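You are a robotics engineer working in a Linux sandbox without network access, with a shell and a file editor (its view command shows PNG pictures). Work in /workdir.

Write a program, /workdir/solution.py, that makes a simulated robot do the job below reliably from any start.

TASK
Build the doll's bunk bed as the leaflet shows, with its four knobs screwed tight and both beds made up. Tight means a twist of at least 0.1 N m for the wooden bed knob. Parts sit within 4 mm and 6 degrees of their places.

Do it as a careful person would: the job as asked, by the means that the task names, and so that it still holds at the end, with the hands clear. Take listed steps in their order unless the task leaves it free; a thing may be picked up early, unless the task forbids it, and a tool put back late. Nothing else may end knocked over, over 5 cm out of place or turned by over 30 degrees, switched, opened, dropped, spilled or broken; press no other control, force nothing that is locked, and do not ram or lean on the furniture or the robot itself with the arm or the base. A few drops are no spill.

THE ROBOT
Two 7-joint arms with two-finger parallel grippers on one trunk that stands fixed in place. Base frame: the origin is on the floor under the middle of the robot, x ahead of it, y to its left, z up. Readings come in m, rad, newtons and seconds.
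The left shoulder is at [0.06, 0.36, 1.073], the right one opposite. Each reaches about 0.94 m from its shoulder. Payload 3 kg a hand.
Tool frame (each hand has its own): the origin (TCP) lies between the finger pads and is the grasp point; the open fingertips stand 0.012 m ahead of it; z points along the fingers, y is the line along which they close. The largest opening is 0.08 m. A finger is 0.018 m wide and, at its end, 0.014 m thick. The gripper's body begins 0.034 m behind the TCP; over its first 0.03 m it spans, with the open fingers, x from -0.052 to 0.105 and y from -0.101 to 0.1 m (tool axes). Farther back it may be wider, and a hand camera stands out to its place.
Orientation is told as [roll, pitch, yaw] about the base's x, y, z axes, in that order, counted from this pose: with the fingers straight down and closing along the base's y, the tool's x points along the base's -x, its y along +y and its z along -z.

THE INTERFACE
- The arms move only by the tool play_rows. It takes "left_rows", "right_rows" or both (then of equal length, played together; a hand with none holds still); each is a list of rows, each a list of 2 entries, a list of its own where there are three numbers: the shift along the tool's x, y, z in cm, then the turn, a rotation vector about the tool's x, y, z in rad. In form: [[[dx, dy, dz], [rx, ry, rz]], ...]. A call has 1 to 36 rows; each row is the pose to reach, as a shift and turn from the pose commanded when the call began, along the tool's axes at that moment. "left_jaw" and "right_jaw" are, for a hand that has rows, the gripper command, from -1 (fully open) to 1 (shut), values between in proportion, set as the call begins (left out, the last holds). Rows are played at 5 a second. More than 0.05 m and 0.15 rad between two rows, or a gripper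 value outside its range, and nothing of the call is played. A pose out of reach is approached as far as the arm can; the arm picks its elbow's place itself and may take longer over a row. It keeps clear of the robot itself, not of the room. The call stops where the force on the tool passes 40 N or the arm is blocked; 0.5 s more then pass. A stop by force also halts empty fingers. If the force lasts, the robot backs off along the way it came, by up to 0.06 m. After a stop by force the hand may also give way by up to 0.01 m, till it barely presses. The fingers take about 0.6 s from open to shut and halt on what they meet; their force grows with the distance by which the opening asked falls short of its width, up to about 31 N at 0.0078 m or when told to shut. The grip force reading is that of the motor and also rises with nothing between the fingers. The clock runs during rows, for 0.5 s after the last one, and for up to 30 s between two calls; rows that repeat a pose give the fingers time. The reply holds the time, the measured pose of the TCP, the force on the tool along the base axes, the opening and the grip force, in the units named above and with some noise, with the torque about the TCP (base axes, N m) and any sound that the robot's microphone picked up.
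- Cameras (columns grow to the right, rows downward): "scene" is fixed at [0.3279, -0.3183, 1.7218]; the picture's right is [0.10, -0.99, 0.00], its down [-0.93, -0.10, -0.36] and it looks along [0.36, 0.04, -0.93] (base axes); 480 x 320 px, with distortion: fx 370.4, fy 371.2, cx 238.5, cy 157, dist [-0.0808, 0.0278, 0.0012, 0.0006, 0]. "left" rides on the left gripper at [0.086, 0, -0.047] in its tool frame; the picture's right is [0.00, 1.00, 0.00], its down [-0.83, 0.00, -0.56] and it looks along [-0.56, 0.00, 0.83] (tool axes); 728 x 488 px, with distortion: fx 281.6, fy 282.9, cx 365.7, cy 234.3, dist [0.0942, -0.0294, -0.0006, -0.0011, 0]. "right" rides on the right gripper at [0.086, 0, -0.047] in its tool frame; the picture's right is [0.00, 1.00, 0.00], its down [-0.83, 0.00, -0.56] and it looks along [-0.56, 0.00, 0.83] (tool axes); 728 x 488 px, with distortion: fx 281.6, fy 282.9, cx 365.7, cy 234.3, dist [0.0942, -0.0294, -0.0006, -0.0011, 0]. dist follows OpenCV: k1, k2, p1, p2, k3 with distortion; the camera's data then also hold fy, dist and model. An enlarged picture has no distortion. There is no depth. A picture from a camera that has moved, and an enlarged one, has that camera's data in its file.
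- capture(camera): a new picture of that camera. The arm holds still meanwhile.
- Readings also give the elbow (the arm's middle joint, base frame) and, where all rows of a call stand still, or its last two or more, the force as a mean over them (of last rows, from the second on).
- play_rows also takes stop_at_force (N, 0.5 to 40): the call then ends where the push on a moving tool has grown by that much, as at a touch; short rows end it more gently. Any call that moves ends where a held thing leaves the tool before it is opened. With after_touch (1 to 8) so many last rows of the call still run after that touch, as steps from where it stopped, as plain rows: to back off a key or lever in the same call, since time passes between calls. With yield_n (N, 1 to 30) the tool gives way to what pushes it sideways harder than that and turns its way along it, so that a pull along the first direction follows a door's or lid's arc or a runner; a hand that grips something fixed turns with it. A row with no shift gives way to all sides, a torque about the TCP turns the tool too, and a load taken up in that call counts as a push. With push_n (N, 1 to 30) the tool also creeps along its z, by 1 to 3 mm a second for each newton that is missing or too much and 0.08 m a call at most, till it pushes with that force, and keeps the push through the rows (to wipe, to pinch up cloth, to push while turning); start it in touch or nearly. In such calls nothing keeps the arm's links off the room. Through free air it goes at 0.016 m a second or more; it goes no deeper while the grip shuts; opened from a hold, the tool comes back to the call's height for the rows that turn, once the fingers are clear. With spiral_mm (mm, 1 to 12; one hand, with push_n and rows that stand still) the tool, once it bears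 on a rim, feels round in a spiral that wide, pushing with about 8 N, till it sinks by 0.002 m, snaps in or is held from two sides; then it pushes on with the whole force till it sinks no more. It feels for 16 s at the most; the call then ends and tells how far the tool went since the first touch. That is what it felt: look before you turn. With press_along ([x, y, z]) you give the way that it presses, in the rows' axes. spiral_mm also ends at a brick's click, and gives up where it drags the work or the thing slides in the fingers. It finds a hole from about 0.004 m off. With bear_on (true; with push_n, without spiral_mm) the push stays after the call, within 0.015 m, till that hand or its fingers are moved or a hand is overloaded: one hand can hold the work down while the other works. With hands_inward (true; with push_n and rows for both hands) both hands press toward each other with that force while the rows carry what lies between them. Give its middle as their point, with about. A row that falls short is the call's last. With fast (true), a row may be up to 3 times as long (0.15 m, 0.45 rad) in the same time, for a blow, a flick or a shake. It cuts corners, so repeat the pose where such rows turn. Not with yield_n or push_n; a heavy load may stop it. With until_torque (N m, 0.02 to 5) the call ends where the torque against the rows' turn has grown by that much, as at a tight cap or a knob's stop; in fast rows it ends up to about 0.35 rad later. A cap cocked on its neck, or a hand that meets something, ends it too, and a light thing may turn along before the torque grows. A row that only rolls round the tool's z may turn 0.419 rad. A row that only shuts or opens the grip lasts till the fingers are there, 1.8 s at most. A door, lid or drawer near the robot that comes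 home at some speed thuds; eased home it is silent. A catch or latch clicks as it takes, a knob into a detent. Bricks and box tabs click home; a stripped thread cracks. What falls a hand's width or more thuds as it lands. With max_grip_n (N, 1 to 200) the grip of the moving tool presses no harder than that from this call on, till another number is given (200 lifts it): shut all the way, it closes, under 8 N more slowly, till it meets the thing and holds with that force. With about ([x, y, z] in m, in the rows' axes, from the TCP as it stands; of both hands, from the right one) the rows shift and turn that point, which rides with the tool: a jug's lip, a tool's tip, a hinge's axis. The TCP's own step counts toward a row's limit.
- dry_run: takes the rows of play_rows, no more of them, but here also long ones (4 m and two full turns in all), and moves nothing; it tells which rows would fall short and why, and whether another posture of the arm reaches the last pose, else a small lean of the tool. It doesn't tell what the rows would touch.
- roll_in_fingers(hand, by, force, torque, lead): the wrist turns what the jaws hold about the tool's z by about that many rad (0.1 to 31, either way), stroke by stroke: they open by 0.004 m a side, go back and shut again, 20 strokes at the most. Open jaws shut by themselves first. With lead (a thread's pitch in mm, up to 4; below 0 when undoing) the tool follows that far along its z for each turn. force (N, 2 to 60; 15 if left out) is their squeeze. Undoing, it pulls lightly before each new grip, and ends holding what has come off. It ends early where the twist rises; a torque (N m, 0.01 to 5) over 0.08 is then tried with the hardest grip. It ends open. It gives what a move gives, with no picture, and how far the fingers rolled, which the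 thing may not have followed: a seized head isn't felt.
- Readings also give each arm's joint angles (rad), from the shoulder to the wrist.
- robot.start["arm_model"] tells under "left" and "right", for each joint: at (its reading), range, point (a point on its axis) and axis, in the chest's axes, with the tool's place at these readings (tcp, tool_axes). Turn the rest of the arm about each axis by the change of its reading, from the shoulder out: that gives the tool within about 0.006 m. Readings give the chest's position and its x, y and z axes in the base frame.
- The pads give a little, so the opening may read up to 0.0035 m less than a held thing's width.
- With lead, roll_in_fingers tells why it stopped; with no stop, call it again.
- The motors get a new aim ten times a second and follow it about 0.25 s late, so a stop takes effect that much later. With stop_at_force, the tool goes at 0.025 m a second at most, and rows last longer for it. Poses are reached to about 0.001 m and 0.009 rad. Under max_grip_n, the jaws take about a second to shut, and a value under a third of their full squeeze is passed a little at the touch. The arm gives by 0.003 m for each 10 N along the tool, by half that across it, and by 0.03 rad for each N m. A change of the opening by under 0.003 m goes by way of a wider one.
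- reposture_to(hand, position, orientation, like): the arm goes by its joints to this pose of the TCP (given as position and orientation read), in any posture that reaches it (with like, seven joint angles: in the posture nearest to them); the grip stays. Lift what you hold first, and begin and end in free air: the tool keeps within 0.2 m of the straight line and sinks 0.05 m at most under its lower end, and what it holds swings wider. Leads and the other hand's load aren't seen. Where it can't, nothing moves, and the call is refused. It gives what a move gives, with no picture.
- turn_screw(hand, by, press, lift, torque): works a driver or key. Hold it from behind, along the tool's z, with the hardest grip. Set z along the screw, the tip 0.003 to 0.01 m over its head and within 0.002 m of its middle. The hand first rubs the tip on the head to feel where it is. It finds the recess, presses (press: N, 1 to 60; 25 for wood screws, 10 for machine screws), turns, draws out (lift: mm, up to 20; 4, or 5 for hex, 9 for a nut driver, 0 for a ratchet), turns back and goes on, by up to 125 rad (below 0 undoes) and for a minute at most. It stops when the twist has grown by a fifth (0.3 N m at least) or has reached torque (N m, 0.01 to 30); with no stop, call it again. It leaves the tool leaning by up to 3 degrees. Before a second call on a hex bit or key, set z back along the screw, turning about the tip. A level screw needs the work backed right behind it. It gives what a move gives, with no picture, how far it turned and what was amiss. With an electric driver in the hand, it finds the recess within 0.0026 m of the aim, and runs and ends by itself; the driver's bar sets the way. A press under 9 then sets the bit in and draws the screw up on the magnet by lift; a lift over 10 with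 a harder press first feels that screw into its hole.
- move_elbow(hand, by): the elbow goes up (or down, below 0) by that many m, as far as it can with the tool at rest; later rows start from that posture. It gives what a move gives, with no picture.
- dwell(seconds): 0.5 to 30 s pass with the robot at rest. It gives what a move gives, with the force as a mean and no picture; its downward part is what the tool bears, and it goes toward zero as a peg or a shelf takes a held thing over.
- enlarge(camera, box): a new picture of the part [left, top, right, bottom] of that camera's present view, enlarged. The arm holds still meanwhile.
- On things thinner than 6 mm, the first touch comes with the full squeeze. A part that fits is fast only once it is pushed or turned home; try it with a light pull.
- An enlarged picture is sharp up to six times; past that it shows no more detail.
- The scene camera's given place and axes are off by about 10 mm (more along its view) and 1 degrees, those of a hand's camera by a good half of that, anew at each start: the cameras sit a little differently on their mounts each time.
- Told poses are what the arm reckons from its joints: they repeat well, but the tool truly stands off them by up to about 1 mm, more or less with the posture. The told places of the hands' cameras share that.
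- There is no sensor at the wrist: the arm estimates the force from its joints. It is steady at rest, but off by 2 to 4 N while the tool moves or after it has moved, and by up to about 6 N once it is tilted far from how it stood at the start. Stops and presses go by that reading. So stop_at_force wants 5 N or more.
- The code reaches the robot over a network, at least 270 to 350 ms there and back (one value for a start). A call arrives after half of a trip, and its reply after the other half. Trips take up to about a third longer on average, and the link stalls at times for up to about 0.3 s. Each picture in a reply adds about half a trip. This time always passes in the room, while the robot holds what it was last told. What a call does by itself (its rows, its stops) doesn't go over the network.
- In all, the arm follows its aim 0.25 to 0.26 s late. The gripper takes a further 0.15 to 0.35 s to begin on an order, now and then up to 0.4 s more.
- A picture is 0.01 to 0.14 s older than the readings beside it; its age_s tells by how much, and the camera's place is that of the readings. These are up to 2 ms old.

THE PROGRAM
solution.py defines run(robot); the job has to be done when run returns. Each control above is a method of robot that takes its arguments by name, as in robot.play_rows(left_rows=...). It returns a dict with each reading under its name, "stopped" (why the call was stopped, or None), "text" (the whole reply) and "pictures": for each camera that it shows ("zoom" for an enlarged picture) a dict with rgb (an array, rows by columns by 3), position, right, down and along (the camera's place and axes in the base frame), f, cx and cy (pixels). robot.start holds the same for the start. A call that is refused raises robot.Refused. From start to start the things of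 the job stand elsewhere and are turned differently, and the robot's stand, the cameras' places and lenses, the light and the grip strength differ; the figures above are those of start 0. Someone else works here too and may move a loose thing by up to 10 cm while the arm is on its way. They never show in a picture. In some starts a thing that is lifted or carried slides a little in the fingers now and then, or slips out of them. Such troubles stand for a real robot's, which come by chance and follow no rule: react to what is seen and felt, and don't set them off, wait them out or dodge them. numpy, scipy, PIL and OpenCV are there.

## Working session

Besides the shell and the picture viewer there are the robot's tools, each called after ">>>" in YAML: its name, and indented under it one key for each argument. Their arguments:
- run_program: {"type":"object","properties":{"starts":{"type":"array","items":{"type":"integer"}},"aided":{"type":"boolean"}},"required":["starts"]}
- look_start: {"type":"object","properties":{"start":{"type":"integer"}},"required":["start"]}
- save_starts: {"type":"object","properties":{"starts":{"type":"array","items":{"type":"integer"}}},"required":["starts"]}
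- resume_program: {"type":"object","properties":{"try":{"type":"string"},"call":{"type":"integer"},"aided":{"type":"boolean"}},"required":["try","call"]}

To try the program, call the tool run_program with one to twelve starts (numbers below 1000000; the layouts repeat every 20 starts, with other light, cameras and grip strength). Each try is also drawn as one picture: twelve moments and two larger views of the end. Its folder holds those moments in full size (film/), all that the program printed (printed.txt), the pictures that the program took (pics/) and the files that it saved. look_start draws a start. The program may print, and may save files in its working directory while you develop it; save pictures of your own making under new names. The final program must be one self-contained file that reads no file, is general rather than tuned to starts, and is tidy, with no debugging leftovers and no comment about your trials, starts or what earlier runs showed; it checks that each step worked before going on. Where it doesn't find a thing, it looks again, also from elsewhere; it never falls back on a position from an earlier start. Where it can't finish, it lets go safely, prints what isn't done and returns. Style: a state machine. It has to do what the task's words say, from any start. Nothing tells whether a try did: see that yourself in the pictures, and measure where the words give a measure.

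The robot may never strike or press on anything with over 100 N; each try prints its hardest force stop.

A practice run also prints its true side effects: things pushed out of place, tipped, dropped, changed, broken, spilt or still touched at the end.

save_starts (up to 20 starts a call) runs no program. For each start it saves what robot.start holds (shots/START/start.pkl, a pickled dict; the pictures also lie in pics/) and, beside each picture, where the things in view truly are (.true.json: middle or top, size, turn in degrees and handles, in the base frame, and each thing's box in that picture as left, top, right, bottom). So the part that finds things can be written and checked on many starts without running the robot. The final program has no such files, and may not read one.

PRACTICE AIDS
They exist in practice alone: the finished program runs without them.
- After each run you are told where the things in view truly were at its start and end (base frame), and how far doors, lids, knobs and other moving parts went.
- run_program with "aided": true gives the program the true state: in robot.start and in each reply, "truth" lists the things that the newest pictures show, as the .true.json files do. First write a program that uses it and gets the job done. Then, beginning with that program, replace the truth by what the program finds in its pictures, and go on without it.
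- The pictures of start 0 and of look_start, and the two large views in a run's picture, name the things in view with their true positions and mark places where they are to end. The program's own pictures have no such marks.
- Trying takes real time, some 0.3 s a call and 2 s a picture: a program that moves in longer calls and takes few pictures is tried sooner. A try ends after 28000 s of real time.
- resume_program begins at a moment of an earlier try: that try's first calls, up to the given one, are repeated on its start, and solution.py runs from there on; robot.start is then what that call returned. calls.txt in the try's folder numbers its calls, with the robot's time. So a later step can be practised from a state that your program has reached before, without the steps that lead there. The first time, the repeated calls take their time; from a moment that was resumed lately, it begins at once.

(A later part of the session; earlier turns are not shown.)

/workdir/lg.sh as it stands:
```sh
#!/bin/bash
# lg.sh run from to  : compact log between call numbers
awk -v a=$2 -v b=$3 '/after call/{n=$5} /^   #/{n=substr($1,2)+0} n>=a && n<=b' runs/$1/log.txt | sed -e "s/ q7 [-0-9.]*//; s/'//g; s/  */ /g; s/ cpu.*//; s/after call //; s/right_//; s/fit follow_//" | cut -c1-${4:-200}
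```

```bash
cd /workdir && cat dev/sh.py; ./lg.sh 022_start9 126 150 170 | head -70; python dev/sh.py m1 3 022_start9:131 022_start9:133 022_start9:135 022_start9:137 022_start9:139 022_start9:141
```

```text
# sh.py out cols run:n ...   raw pictures (turned upright)
import sys,pickle,cv2,numpy as np,os
ims=[]
for a in sys.argv[3:]:
    run,n=a.split(':'); j=n.endswith('j'); n=int(n.rstrip('j'))
    if j: im=cv2.imread(f'/workdir/runs/{run}/v{n:03d}.jpg')
    else: im=cv2.imdecode(pickle.load(open(f'/workdir/runs/{run}/v{n:03d}.pkl','rb'))['pic']['rgb'],1)[::-1,::-1,::-1]
    im=cv2.resize(np.ascontiguousarray(im),(728,488)); cv2.putText(im,a,(5,18),0,0.6,(0,255,255),1); ims.append(im)
c=int(sys.argv[2])
while len(ims)%c: ims.append(ims[0]*0)
cv2.imwrite(f'/workdir/pics/{sys.argv[1]}.png',np.vstack([np.hstack(ims[i:i+c]) for i in range(0,len(ims),c)]))
 #126 t=274.1 r 1 {} [-340.4 109.3 116.9] wr -48 w 13.2 g 41.4 F [0.2, -1.3, -0.9] Tz 0.05 
DROP post lift [-339.4 112. 32.5 1.8 -0.7 -0.5]
 #127 t=275.6 r 1 {jaw: 0.3} [-340.1 109.7 117.3] wr -47 w 28.2 g 0.1 F [0.6, -2.5, -0.9] Tz 0.06 
TROUBLE the post slipped out of the fingers
== recover 127 step post/12
 #128 t=277.1 r 1 {jaw: 0.09} [-340.2 109.7 117.3] wr -47 w 36.2 g 0.0 F [0.5, -2.5, -1.0] Tz 0.04 
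 #129 t=278.2 r 1 {} [-340.1 109.7 117.3] wr -47 w 36.2 g 0.1 F [0.4, -2.2, -0.7] Tz 0.03 
== survey 129 step post/12
 #130 t=281.1 r 9 {} [-229.5 -11.2 301.5] wr -35 w 36.2 g 0.0 F [0.5, -1.7, -0.4] Tz -0.06 
 #132 t=284.3 r 8 {} [ 0.4 -11.9 301.4] wr -13 w 36.2 g 0.0 F [1.0, -1.3, 0.1] Tz 0.02 
 #134 t=287.3 r 7 {} [190.1 -11.4 301.9] wr 0 w 36.2 g 0.1 F [-0.4, -2.2, 0.1] Tz 0.05 
 #136 t=292.3 r 17 {} [-365.5 112.1 232.6] wr -140 w 36.2 g 0.0 F [-1.0, -1.6, -0.5] Tz 0.1 
 #138 t=297.1 r 17 {} [-332.8 84.8 231.2] wr -31 w 36.2 g 0.0 F [-0.6, -1.3, -0.5] Tz -0.14 
 #140 t=302.2 r 17 {} [-316.9 124.4 231.5] wr 75 w 36.2 g 0.1 F [1.3, -2.0, -0.3] Tz 0.1 
 bed lower frame v[131, 133, 135, 137, 139, 141] sup 0.93 [ 0.1 30. 0.9 0. 0. 0. ] moved [ 0.3 0.1 0.5 0. 0. -0.1]
 part upper frame v[131, 133, 135, 137, 139, 141] sup 0.94 [261.2 95.1 0.4 0. 0. -0.1] moved [ 0.1 -0.1 0. 0. 0. -0. ]
 part mattress v[131, 133, 135, 137, 139, 141] sup 0.99 [ 225.8 -110.8 0.4 0. 0. 0.1] moved [-0. -0.1 0. 0. 0. 0. ]
 part mattress v[131, 133, 135, 137, 139, 141] sup 0.95 [225.9 -15.5 0.4 0. 0. -0. ] moved [-0. -0. 0. 0. 0. -0.1]
 part blue pillow v[131, 133, 135, 137, 139, 141] sup 0.91 [ 352.7 -15.5 0.4 -0. -0. -179.5] moved [-0.1 0.4 0. 0. 0. 0.3]
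 part purple pillow v[131, 133, 135, 137, 139, 141] sup 0.91 [ 352.1 -110.7 0.4 0. 0. 179.7] moved [0.5 0.1 0. 0. 0. 0.1]
 part guard rail v[131, 133, 135, 137, 139, 141] sup 0.98 [-174.2 -80.4 2.4 0. 0. 180. ] moved [ 0.1 -0. 0. 0. 0. 0.1]
 part ladder v[131, 133, 135, 137, 139, 141] sup 0.92 [-309.3 -85.6 0.4 0. 0. -0.1] moved [ 0.2 0.1 0. 0. 0. -0.1]
 part knob v[131, 133, 135, 137, 139, 141] sup 0.96 [-159. 44.7 0.4 0. 0. 12.7] moved [ 0.2 -0.1 0. 0. 0. 0.2]
 part knob v[131, 133, 135, 137, 139, 141] sup 0.96 [-219.2 44.5 0.4 0. 0. -0.7] moved [ 0.2 0. 0. 0. 0. -0.1]
 part knob v[131, 133, 135, 137, 139, 141] sup 0.96 [-339.6 44.8 0.4 0. 0. -1.6] moved [ 0.1 -0.1 0. 0. 0. -0.1]
 part knob v[131, 133, 135, 137, 139, 141] sup 0.95 [-279.3 44.7 0.4 0. 0. -1.9] moved [ 0.3 -0. 0. 0. 0. -0.6]
 match post 0.31 0.55 [-344.1 216. 7.4 64.5 72.2 -64.5]
 #142 t=317.5 r 22 {} [-184.1 73.7 243.4] wr -61 w 36.2 g 0.1 F [-0.1, -1.6, -0.2] Tz -0.06 
 #143 t=320.2 r 9 {} [-147.2 61.1 247.5] wr -98 w 36.2 g 0.1 F [1.3, -1.2, 0.1] Tz 0.17 
 bed lower frame v[131, 133, 135, 137, 139, 141, 144] sup 0.94 [ 0.1 29.9 0.9 0. 0. 0.1] moved [ 0.1 -0.1 0.5 0. 0. 0. ]
 part upper frame v[131, 133, 135, 137, 139, 141, 144] sup 0.94 [261.2 95.1 0.4 0. 0. -0.1] moved [ 0. -0. 0. 0. 0. -0.]
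 part mattress v[131, 133, 135, 137, 139, 141, 144] sup 0.98 [ 225.8 -110.8 0.4 0. 0. 0.1] moved [ 0.1 -0. 0. 0. 0. 0. ]
 part mattress v[131, 133, 135, 137, 139, 141, 144] sup 0.96 [225.9 -15.5 0.4 0. 0. -0. ] moved [ 0. -0. 0. 0. 0. -0.]
 part blue pillow v[131, 133, 135, 137, 139, 141, 144] sup 0.91 [ 352.7 -15.5 0.4 -0. -0. -179.4] moved [0. 0. 0. 0. 0. 0.1]
 part purple pillow v[131, 133, 135, 137, 139, 141, 144] sup 0.91 [ 352. -110.7 0.4 0. 0. 179.7] moved [0. 0. 0. 0. 0. 0.]
 part guard rail v[131, 133, 135, 137, 139, 141, 144] sup 0.97 [-174.2 -80.4 2.4 0. 0. 180. ] moved [0.1 0. 0. 0. 0. 0. ]
 part ladder v[131, 133, 135, 137, 139, 141, 144] sup 0.92 [-309.4 -85.6 0.4 0. 0. -0.1] moved [-0. 0.1 0. 0. 0. -0. ]
 part knob v[131, 133, 135, 137, 139, 141, 144] sup 0.97 [-159. 44.7 0.4 0. 0. 12.8] moved [-0. -0. 0. 0. 0. 0.2]
 part knob v[131, 133, 135, 137, 139, 141, 144] sup 0.96 [-219.2 44.5 0.4 0. 0. -0.8] moved [-0. -0. 0. 0. 0. -0.2]
 part knob v[131, 133, 135, 137, 139, 141, 144] sup 0.95 [-339.4 44.7 0.4 0. 0. -1.3] moved [ 0.1 -0.1 0. 0. 0. 0.2]
 part knob v[131, 133, 135, 137, 139, 141, 144] sup 0.95 [-279.3 44.6 0.4 0. 0. -2.5] moved [-0. -0. 0. 0. 0. -0.6]
 match post 0.3 0.53 [-345.5 215.9 7.4 64. 72.5 -64. ]
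 #145 t=333.8 r 20 {} [ 0.4 90. 247.3] wr 13 w 36.2 g 0.0 F [0.0, -0.8, -1.9] Tz -0.14 
 bed lower frame v[131, 133, 135, 137, 139, 141, 144, 146] sup 0.94 [ 0.3 30.1 0.7 0. 0. 0.1] moved [0.2 0.1 0.3 0. 0. 0. ]
 part upper frame v[131, 133, 135, 137, 139, 141, 144, 146] sup 0.95 [261.2 95.1 0.4 0. 0. -0.1] moved [-0. 0. 0. 0. 0. 0.]
 part mattress v[131, 133, 135, 137, 139, 141, 144, 146] sup 0.98 [ 225.8 -110.8 0.4 0. 0. 0.1] moved [ 0. 0. 0. 0. 0. -0.]
 part mattress v[131, 133, 135, 137, 139, 141, 144, 146] sup 0.95 [226.1 -15.5 0.4 0. 0. -0.1] moved [ 0.1 -0. 0. 0. 0. -0.1]
 part blue pillow v[131, 133, 135, 137, 139, 141, 144, 146] sup 0.91 [ 352.7 -15.5 0.4 -0. -0. -179.3] moved [-0. 0. 0. 0. 0. 0.1]
 part purple pillow v[131, 133, 135, 137, 139, 141, 144, 146] sup 0.91 [ 352.1 -110.7 0.4 0. 0. 179.7] moved [-0. 0. 0. 0. 0. 0.]
 part guard rail v[131, 133, 135, 137, 139, 141, 144, 146] sup 0.96 [-174.3 -80.4 2.4 -0. -0. -180. ] moved [ 0. -0. 0. 0. 0. 0.]
 part ladder v[131, 133, 135, 137, 139, 141, 144, 146] sup 0.93 [-309.4 -85.6 0.4 0. 0. -0.1] moved [-0. 0. 0. 0. 0. -0.]
 part knob v[131, 133, 135, 137, 139, 141, 144, 146] sup 0.98 [-159.1 44.7 0.4 0. 0. 13. ] moved [-0.1 0. 0. 0. 0. 0.1]
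 part knob v[131, 133, 135, 137, 139, 141, 144, 146] sup 0.96 [-219.3 44.5 0.4 0. 0. -0.9] moved [-0.1 0.1 0. 0. 0. -0.1]
 part knob v[131, 133, 135, 137, 139, 141, 144, 146] sup 0.96 [-339.5 44.7 0.4 0. 0. -1. ] moved [-0.1 0. 0. 0. 0. 0.3]
 part knob v[131, 133, 135, 137, 139, 141, 144, 146] sup 0.95 [-279.3 44.7 0.4 0. 0. -3.2] moved [-0. 0. 0. 0. 0. -0.7]
 match post 0.26 0.48 [-317.1 162.7 7.4 125.7 3.3 -125.7]
 #147 t=347.4 r 10 {} [148.5 60.2 247.6] wr 64 w 36.2 g 0.0 F [0.7, -1.7, 0.7] Tz 0.05 
 bed lower frame v[131, 133, 135, 137, 139, 141, 144, 146, 148] sup 0.94 [ 0.2 30.1 0.8 0. 0. 0.1] moved [-0.1 0. 0.5 0. 0. 0. ]
 part upper frame v[131, 133, 135, 137, 139, 141, 144, 146, 148] sup 0.95 [261.1 95.1 0.4 0. 0. -0.1] moved [-0.1 -0. 0. 0. 0. 0. ]
 part mattress v[131, 133, 135, 137, 139, 141, 144, 146, 148] sup 0.99 [ 225.8 -110.9 0.4 0. 0. 0. ] moved [-0. -0. 0. 0. 0. -0.]
 part mattress v[131, 133, 135, 137, 139, 141, 144, 146, 148] sup 0.96 [226. -15.6 0.4 0. 0. -0. ] moved [-0.1 -0.1 0. 0. 0. 0. ]
 part blue pillow v[131, 133, 135, 137, 139, 141, 144, 146, 148] sup 0.91 [ 353.1 -15.6 0.4 -0. -0. -179.3] moved [-0.4 0. 0. 0. 0. 0.1]
 part purple pillow v[131, 133, 135, 137, 139, 141, 144, 146, 148] sup 0.91 [ 352.1 -110.7 0.4 0. 0. 179.7] moved [-0. -0. 0. 0. 0. -0.]
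 part guard rail v[131, 133, 135, 137, 139, 141, 144, 146, 148] sup 0.94 [-174.3 -80.4 2.4 -0. -0. -180. ] moved [ 0. 0. 0. 0. 0. -0.]
 part ladder v[131, 133, 135, 137, 139, 141, 144, 146, 148] sup 0.93 [-309.4 -85.5 0.4 0. 0. -0.2] moved [-0. 0. 0. 0. 0. -0.]
 part knob v[131, 133, 135, 137, 139, 141, 144, 146, 148] sup 0.98 [-159.1 44.7 0.4 0. 0. 13.1] moved [ 0. -0. 0. 0. 0. 0.1]
 part knob v[131, 133, 135, 137, 139, 141, 144, 146, 148] sup 0.97 [-219.3 44.6 0.4 0. 0. -1. ] moved [-0. 0. 0. 0. 0. -0.]
 part knob v[131, 133, 135, 137, 139, 141, 144, 146, 148] sup 0.96 [-339.5 44.7 0.4 0. 0. -0.7] moved [0. 0. 0. 0. 0. 0.3]
 part knob v[131, 133, 135, 137, 139, 141, 144, 146, 148] sup 0.95 [-279.3 44.7 0.4 0. 0. -3.9] moved [-0. 0. 0. 0. 0. -0.7]
 match post 0.27 0.48 [-317.1 162.7 7.4 125.7 3.3 -125.7]
```

View /workdir/pics/m1.png

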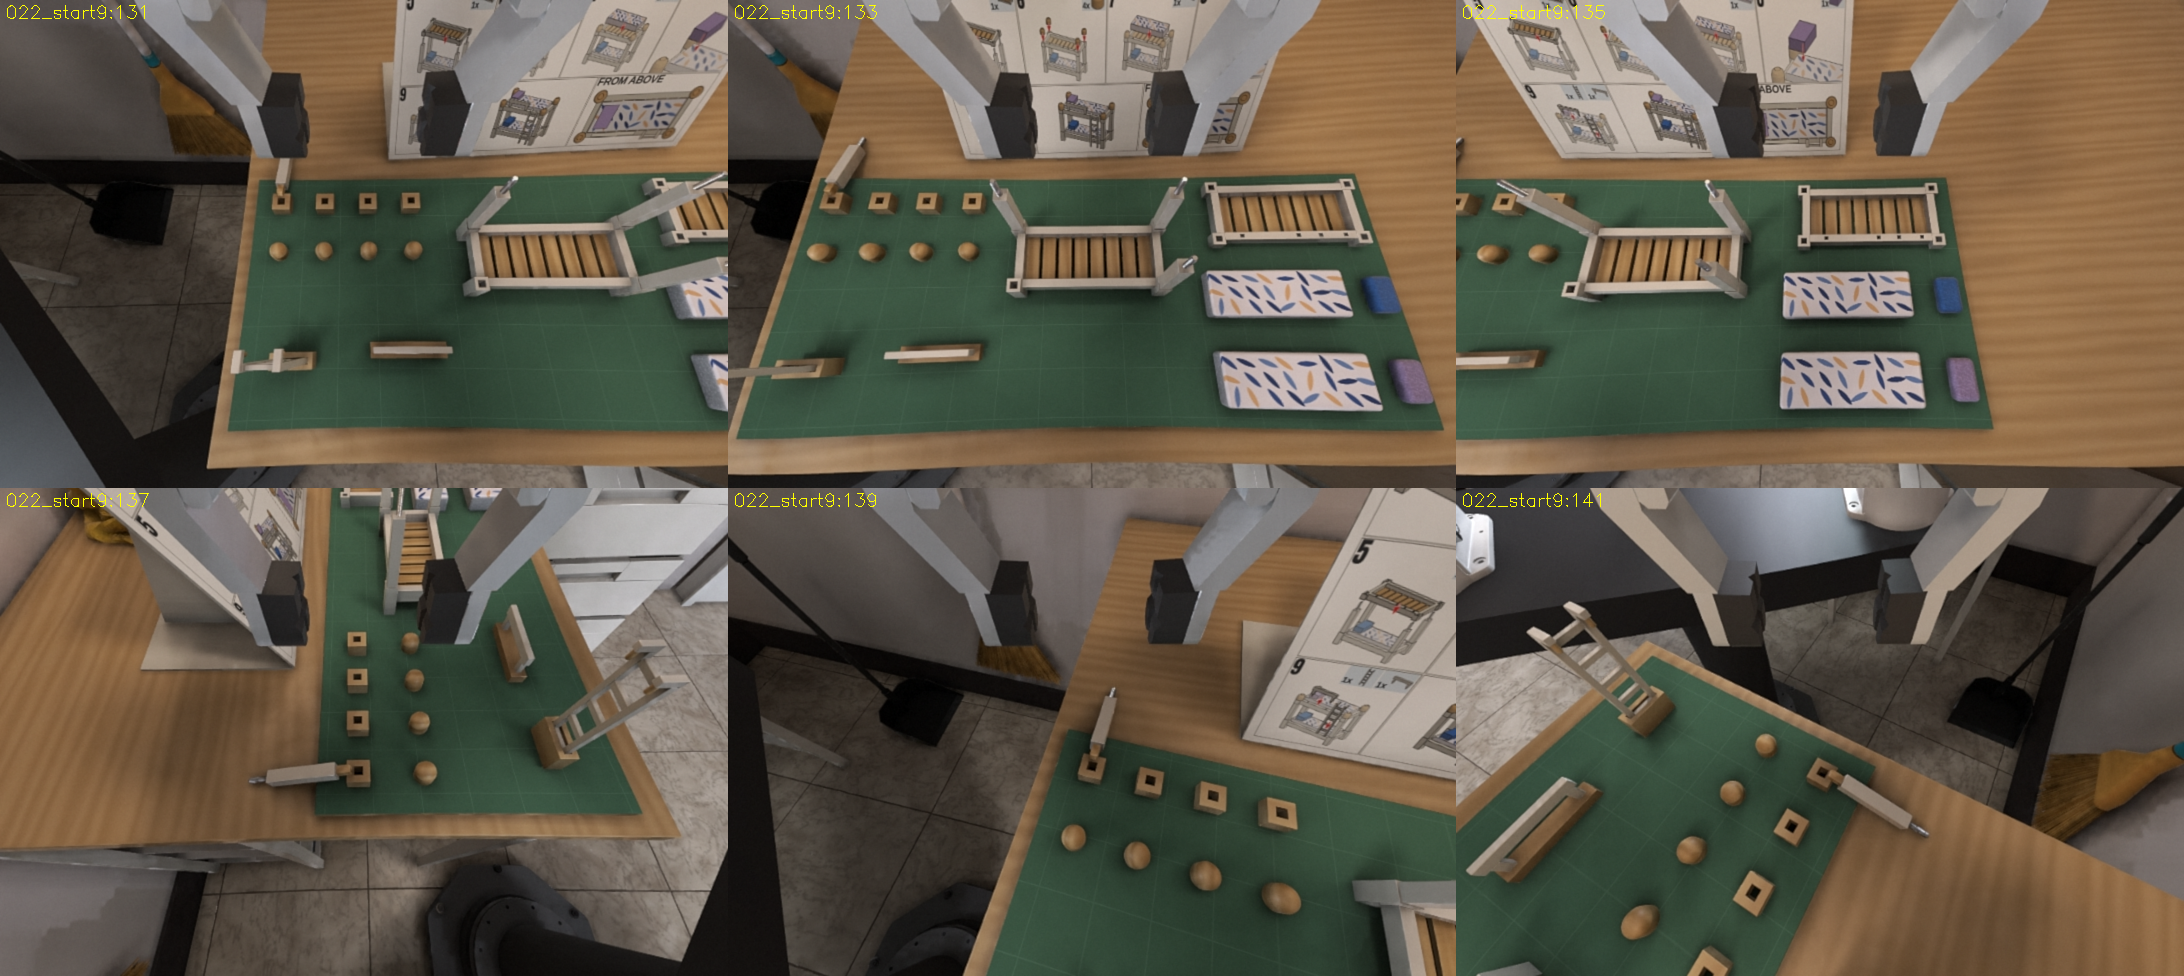

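```bash
cd /workdir && ls runs | tr '\n' ' '; echo; for r in runs/0[01]* runs/02[01]*; do [ -f $r/log.txt ] && awk -v r=$r '/^== /{st=$2; n=$5; k=$7" "$8} /TROUBLE/{print r, st, n, $0}' $r/log.txt | grep -E "slipped|not where" | cut -c6-130; done | head -80
```

```text
002_start1 003_start0 004_start0 005_start0 006_start0 007_start0 008_start0 009_start0 010_start0 011_start0 012_start1 012_start16 012_start17 012_start2 012_start3 012_start4 013_start0 014_start0 014_start1 014_start2 015_start3 015_start4 015_start5 016_start3 017_start3 018_start3 019_start26 019_start27 019_start28 019_start29 019_start30 019_start31 019_start32 019_start33 019_start34 019_start35 019_start38 019_start39 020_start40 020_start41 020_start42 020_start43 020_start44 020_start45 020_start46 020_start47 020_start48 020_start49 020_start50 020_start51 021_start47 022_start10 022_start11 022_start12 022_start13 022_start14 022_start15 022_start18 022_start19 022_start6 022_start7 022_start8 022_start9 
014_start0 approach 32 TROUBLE the blue pillow is not where it was
014_start0 approach 45 TROUBLE the blue pillow is not where it was
014_start1 approach 29 TROUBLE the blue pillow is not where it was
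014_start1 approach 42 TROUBLE the blue pillow is not where it was
014_start2 approach 32 TROUBLE the blue pillow is not where it was
014_start2 approach 45 TROUBLE the blue pillow is not where it was
019_start27 carry 52 TROUBLE the post slipped out of the fingers
019_start33 recover 126 TROUBLE the upper frame slipped out of the fingers
019_start33 approach 136 TROUBLE the upper frame is not where it was
019_start35 recover 24 TROUBLE the mattress slipped out of the fingers
020_start40 approach 32 TROUBLE the blue pillow is not where it was
020_start40 align 456 TROUBLE the bed is not where it was
020_start41 approach 16 TROUBLE the mattress is not where it was
020_start42 carry 112 TROUBLE the upper frame slipped out of the fingers
020_start42 align 477 TROUBLE the bed is not where it was
020_start43 align 440 TROUBLE the bed is not where it was
020_start44 align 447 TROUBLE the bed is not where it was
020_start45 align 425 TROUBLE the bed is not where it was
020_start46 align 435 TROUBLE the bed is not where it was
020_start46 align 444 TROUBLE the bed is not where it was
020_start46 align 453 TROUBLE the bed is not where it was
020_start46 align 462 TROUBLE the bed is not where it was
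020_start46 align 474 TROUBLE the bed is not where it was
020_start47 align 416 TROUBLE the bed is not where it was
020_start48 carry 38 TROUBLE the blue pillow slipped out of the fingers
020_start49 align 463 TROUBLE the bed is not where it was
020_start50 align 422 TROUBLE the bed is not where it was
020_start50 align 431 TROUBLE the bed is not where it was
020_start50 align 440 TROUBLE the bed is not where it was
020_start50 align 449 TROUBLE the bed is not where it was
020_start50 align 458 TROUBLE the bed is not where it was
```

```bash
cd /workdir && ./lg.sh 019_start27 47 62 190 | grep -v "^ part\|^ bed" | head -40; echo; ./lg.sh 020_start42 107 114 190| head -14; echo;  ./lg.sh 019_start33 112 127 190 | grep -v "^ part\|^ bed"| head -30; echo; ./lg.sh 019_start35 15 25 190 | grep -v "^ part\|^ bed"| head -24; ./lg.sh 020_start48 35 39 190
```

```text
 #47 t=106.2 r 20 {jaw: 0.15} [-160.6 113.9 140.4] wr -33 w 33.5 g 0.1 F [1.3, -0.3, 0.0] Tz 0.15 
== grasp 48 step post/13
 #49 t=107.8 r 1 {} [-159.5 115.1 131.3] wr -32 w 33.5 g 0.1 F [1.1, -0.8, 0.6] Tz 0.26 
 #50 t=111.0 r 12 {stop_at_force: 8} [-160. 114.6 85.3] wr -32 w 33.5 g 0.1 F [1.1, -0.8, 2.3] Tz 0.05 
 #51 t=112.4 r 1 {max_grip_n: 200, jaw: 1.0} [-159.9 114.6 85.4] wr -32 w 13.4 g 40.2 F [1.4, -0.5, 1.6] Tz 0.07 
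 #52 t=114.0 r 4 {} [-160.2 114.5 114.9] wr -32 w 5.9 g 0.1 F [2.1, -1.1, -1.3] Tz 0.23 
== carry 52 step post/13
TROUBLE the post slipped out of the fingers
== recover 52 step post/13
 #53 t=115.8 l 1 {left_jaw: -1.0} [-685.6 265. 374.2] wr 28 w 79.9 g 0.1 F [1.5, 0.0, -1.1] Tz 0.14 
 #54 t=116.8 l 1 {} [-685.7 265.1 374.1] wr 28 w 79.9 g 0.1 F [0.6, 0.1, -0.5] Tz 0.11 
 #55 t=118.3 r 1 {jaw: 0.69} [-160.1 114.6 114.9] wr -32 w 12.5 g 0.0 F [1.4, -0.2, -0.8] Tz 0.13 
 #56 t=119.3 r 1 {} [-160.1 114.6 114.9] wr -32 w 12.5 g 0.0 F [1.6, -0.1, -0.8] Tz 0.13 
 #57 t=120.3 l 1 {} [-685.6 265.9 374.4] wr 28 w 79.9 g 0.1 F [0.0, -0.5, -0.9] Tz 0.06 
== survey 57 step post/13
 #58 t=122.8 r 8 {} [-231.2 -11.1 300.8] wr -35 w 12.5 g 0.1 F [3.4, -0.2, 0.1] Tz 0.07 
 #60 t=125.7 r 8 {} [ -0.3 -11.2 299.2] wr -13 w 12.5 g 0.1 F [1.7, 0.2, 1.6] Tz 0.17 
 #62 t=128.5 r 7 {} [188.7 -10.8 300.4] wr 0 w 12.5 g 0.0 F [1.6, -0.6, 0.5] Tz 0.04 

 #107 t=216.4 r 16 {jaw: 0.35} [237. 62. 55.2] wr 89 w 25.8 g 0.2 F [-1.4, 0.6, 0.0] Tz -0.01 [stops so far: 1, the hardest at 40 N]
 part upper frame v[108] sup 0.94 [261. 96.2 -0.9 0. 0. 0.1] moved [0. 0.5 0. 0. 0. 0.1]
== grasp 108 step upper frame/9
 #109 t=218.7 r 1 {} [237. 61.6 45.2] wr 89 w 25.8 g 0.0 F [-1.4, -0.4, -0.6] Tz 0.03 [stops so far: 1, the hardest at 40 N]
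 #110 t=221.2 r 8 {stop_at_force: 8} [236.8 61.4 18.1] wr 89 w 25.5 g 0.0 F [-1.4, 0.3, 4.6] Tz -0.05 [stops so far: 1, the hardest at 40 N]
 #111 t=222.9 r 1 {max_grip_n: 200, jaw: 1.0} [237.3 60.7 18.3] wr 89 w 9.5 g 19.8 F [1.2, -0.3, 4.2] Tz -0.1 [stops so far: 1, the hardest at 40 N]
 #112 t=224.6 r 4 {} [237.2 60.3 46.9] wr 89 w 0.0 g 15.8 F [-0.4, -0.3, 0.3] Tz -0.03 [stops so far: 1, the hardest at 40 N]
== carry 112 step upper frame/9
TROUBLE the upper frame slipped out of the fingers
== recover 112 step upper frame/9
 #113 t=225.7 r 1 {} [236.9 60.5 46.8] wr 89 w 0.0 g 15.7 F [0.0, -0.1, 0.1] Tz -0.04 stopped in row 1 (right hand): the held thing left the tool; the commanded pose is now the measured one 
TROUBLE the right hand did not arrive: stopped in row 1 (right hand): the held thing left the tool; the commanded pose is now the measured one
== recover 113 step upper frame/9
 #114 t=226.8 r 1 {} [236.9 60.5 46.8] wr 89 w 0.0 g 15.5 F [0.0, -0.7, -0.1] Tz -0.03 [stops so far: 1, the hardest at 40 N]

 #112 t=221.1 r 2 {stop_at_force: 8} [-90.7 -9. 130.4] wr -21 w 13.3 g 33.4 F [-0.1, -0.9, 1.2] Tz 0.08 
 TRUE held bed post off in tool [ 0. -0.5 0.6] tilt 0 yaw -45.0
 held post v[113] sup 0.98 [-90.2 -9.4 45.4 -0.4 -0.1 0.1] slid [ 0.3 -0.4 0.3] [-0. 0.1 -0. ]
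== seat 113 step post/10
 #114 t=223.6 r 8 {stop_at_force: 6} [-90.4 -8.8 122.9] wr -21 w 13.3 g 33.7 F [0.1, -0.6, -0.3] Tz 0.06 stopped in row 5 (right hand): the force on the tool changed by as much as was asked;
 #115 t=226.4 r 10 {push_n: 9} [-90.4 -8.1 109.5] wr -21 w 13.3 g 34.4 F [-2.4, -2.0, 8.0] Tz 0.17 
== release 115 step post/10
 #116 t=228.3 r 1 {jaw: 0.35} [-90.4 -8.1 109.5] wr -21 w 26.1 g 0.0 F [0.0, -1.6, 0.7] Tz 0.09 
 #117 t=230.3 r 6 {} [-90.2 -9.2 171.7] wr -21 w 26.1 g 0.0 F [0.6, -0.7, 0.6] Tz -0.11 
 #118 t=231.3 r 1 {} [-89.8 -8.1 173.6] wr -21 w 26.1 g 0.1 F [0.8, -0.8, 0.1] Tz 0.02 
== check 118 step post/10
 fit sits_right post v[119] sup 0.95 [-89.9 -8.5 24.6 -0.2 0.1 -0.2] moved [-0.1 0.1 0.2 -0.2 0.1 -0.4]
== choose 119 step upper frame/9
== approach 119 step upper frame/9
 #120 t=236.3 r 16 {jaw: 0.35} [235.1 60.2 54.7] wr 89 w 26.1 g 0.1 F [1.1, -1.0, 0.9] Tz 0.24 
== grasp 121 step upper frame/9
 #122 t=238.3 r 1 {} [235.7 60.1 45.2] wr 89 w 26.1 g 0.0 F [0.4, 0.7, 1.0] Tz 0.12 
 #123 t=240.7 r 8 {stop_at_force: 8} [236.6 60.4 17.9] wr 89 w 26.1 g 0.0 F [-0.1, -0.8, 3.4] Tz 0.1 
 #124 t=242.1 r 1 {max_grip_n: 200, jaw: 1.0} [236.9 60.4 18.2] wr 89 w 9.4 g 34.1 F [-1.8, -1.9, 3.9] Tz -0.05 
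 #125 t=243.8 r 4 {} [236.2 60.3 47.2] wr 89 w 11.3 g 0.1 F [1.0, 0.3, 0.3] Tz -0.12 
== carry 125 step upper frame/9
 #126 t=244.9 r 14 {} [237.1 59.8 51.1] wr 89 w 0.0 g 24.7 F [0.0, -1.2, 3.5] Tz -0.08 stopped in row 2 (right hand): the held thing left the tool; the commanded pose is now the measured one
TROUBLE the right hand did not arrive: stopped in row 2 (right hand): the held thing left the tool; the commanded pose is now the measured one
== recover 126 step upper frame/9
TROUBLE the upper frame slipped out of the fingers
== recover 126 step upper frame/9
 #127 t=246.0 l 1 {left_jaw: -1.0} [-685.1 265. 373.7] wr 28 w 80.0 g 0.0 F [-1.2, 1.2, -0.1] Tz 0.09 

== choose 16 step mattress/15
== approach 16 step mattress/15
 #17 t=53.3 r 20 {jaw: -0.95} [200.7 -14.1 77. ] wr 76 w 80.0 g 0.1 F [-0.5, -1.5, 1.0] Tz 0.12 
 #18 t=55.1 r 5 {jaw: -0.95} [226.6 -15.4 61.5] wr 93 w 80.0 g 0.1 F [0.3, -1.1, 0.3] Tz 0.01 
== grasp 19 step mattress/15
 #20 t=56.6 r 1 {} [226.3 -15.8 51.7] wr 93 w 80.0 g 0.2 F [0.2, -1.1, 0.7] Tz -0.02 
 #21 t=59.1 r 8 {stop_at_force: 8} [227.3 -15.9 22.8] wr 92 w 80.0 g 0.0 F [0.3, -1.2, 0.9] Tz 0.24 
 #22 t=62.1 r 1 {max_grip_n: 10, jaw: 1.0} [227.5 -16.3 22.7] wr 92 w 55.8 g 9.3 F [0.3, -1.1, 0.8] Tz 0.19 
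 #23 t=63.7 r 4 {} [227. -16.4 52.6] wr 92 w 55.8 g 9.3 F [0.4, -1.6, 0.6] Tz 0.04 
== carry 23 step mattress/15
 #24 t=66.6 r 10 {} [ 2.5 -16.6 78.2] wr 78 w 41.5 g 0.1 F [-0.4, -1.5, 0.2] Tz 0.04 stopped in row 10 (right hand): the held thing left the tool; the commanded pose is now the measured one 
TROUBLE the right hand did not arrive: stopped in row 10 (right hand): the held thing left the tool; the commanded pose is now the measured one
== recover 24 step mattress/15
TROUBLE the mattress slipped out of the fingers
== recover 24 step mattress/15
 #25 t=67.6 l 1 {left_jaw: -1.0} [-685.6 265.4 373.9] wr 28 w 80.0 g 0.0 F [0.2, -0.4, 0.2] Tz 0.12 
 #35 t=82.2 r 1 {} [352.1 -14. 46.9] wr 99 w 63.7 g 0.1 F [1.6, -0.5, 1.2] Tz 0.06 
 #36 t=84.7 r 8 {stop_at_force: 8} [352.9 -15.5 15.9] wr 99 w 63.7 g 0.1 F [1.8, -0.7, -0.5] Tz 0.05 
 #37 t=88.1 r 1 {max_grip_n: 6, jaw: 1.0} [353.1 -15.6 15.9] wr 99 w 43.9 g 5.7 F [1.9, -0.4, -0.2] Tz 0.04 
 #38 t=89.7 r 4 {} [353.1 -15.6 46.4] wr 99 w 43.9 g 0.1 F [1.7, -0.5, -0.6] Tz 0.15 
== carry 38 step blue pillow/14
TROUBLE the blue pillow slipped out of the fingers
== recover 38 step blue pillow/14
 #39 t=91.7 r 1 {jaw: -0.3} [352.8 -15.3 45.9] wr 99 w 51.8 g 0.0 F [1.8, -0.9, 0.2] Tz 0.21 
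```

```bash
cd /workdir && for a in "6 210" "8 43" "10 96" "11 96" "15 143" "19 95" "19 166" "18 178" "18 204"; do set -- $a; echo $1 $2: $(ls runs/022_start$1/ | grep -E "^v[0-9]+.pkl" | tr -d 'v.pkl' | awk -v n=$2 '$1+0>n' | head -7 | tr '\n' ' '); done; python dev/sh.py m1 3 022_start6:214 022_start8:51 022_start10:104 022_start11:104 022_start15:151 022_start19:103 022_start19:174 022_start18:186 022_start18:207
```

```text
6 210: 212 214 216 218 220 222 225
8 43: 045 047 049 051 053 055 059
10 96: 098 100 102 104 106 108 111
11 96: 098 100 102 104 106 108 112
15 143: 145 147 149 151 153 155 158
19 95: 097 099 101 103 105 107 111
19 166: 168 170 172 174 176 178 180
18 178: 180 182 184 186 188 190 193
18 204: 205 207 208 210 211
```

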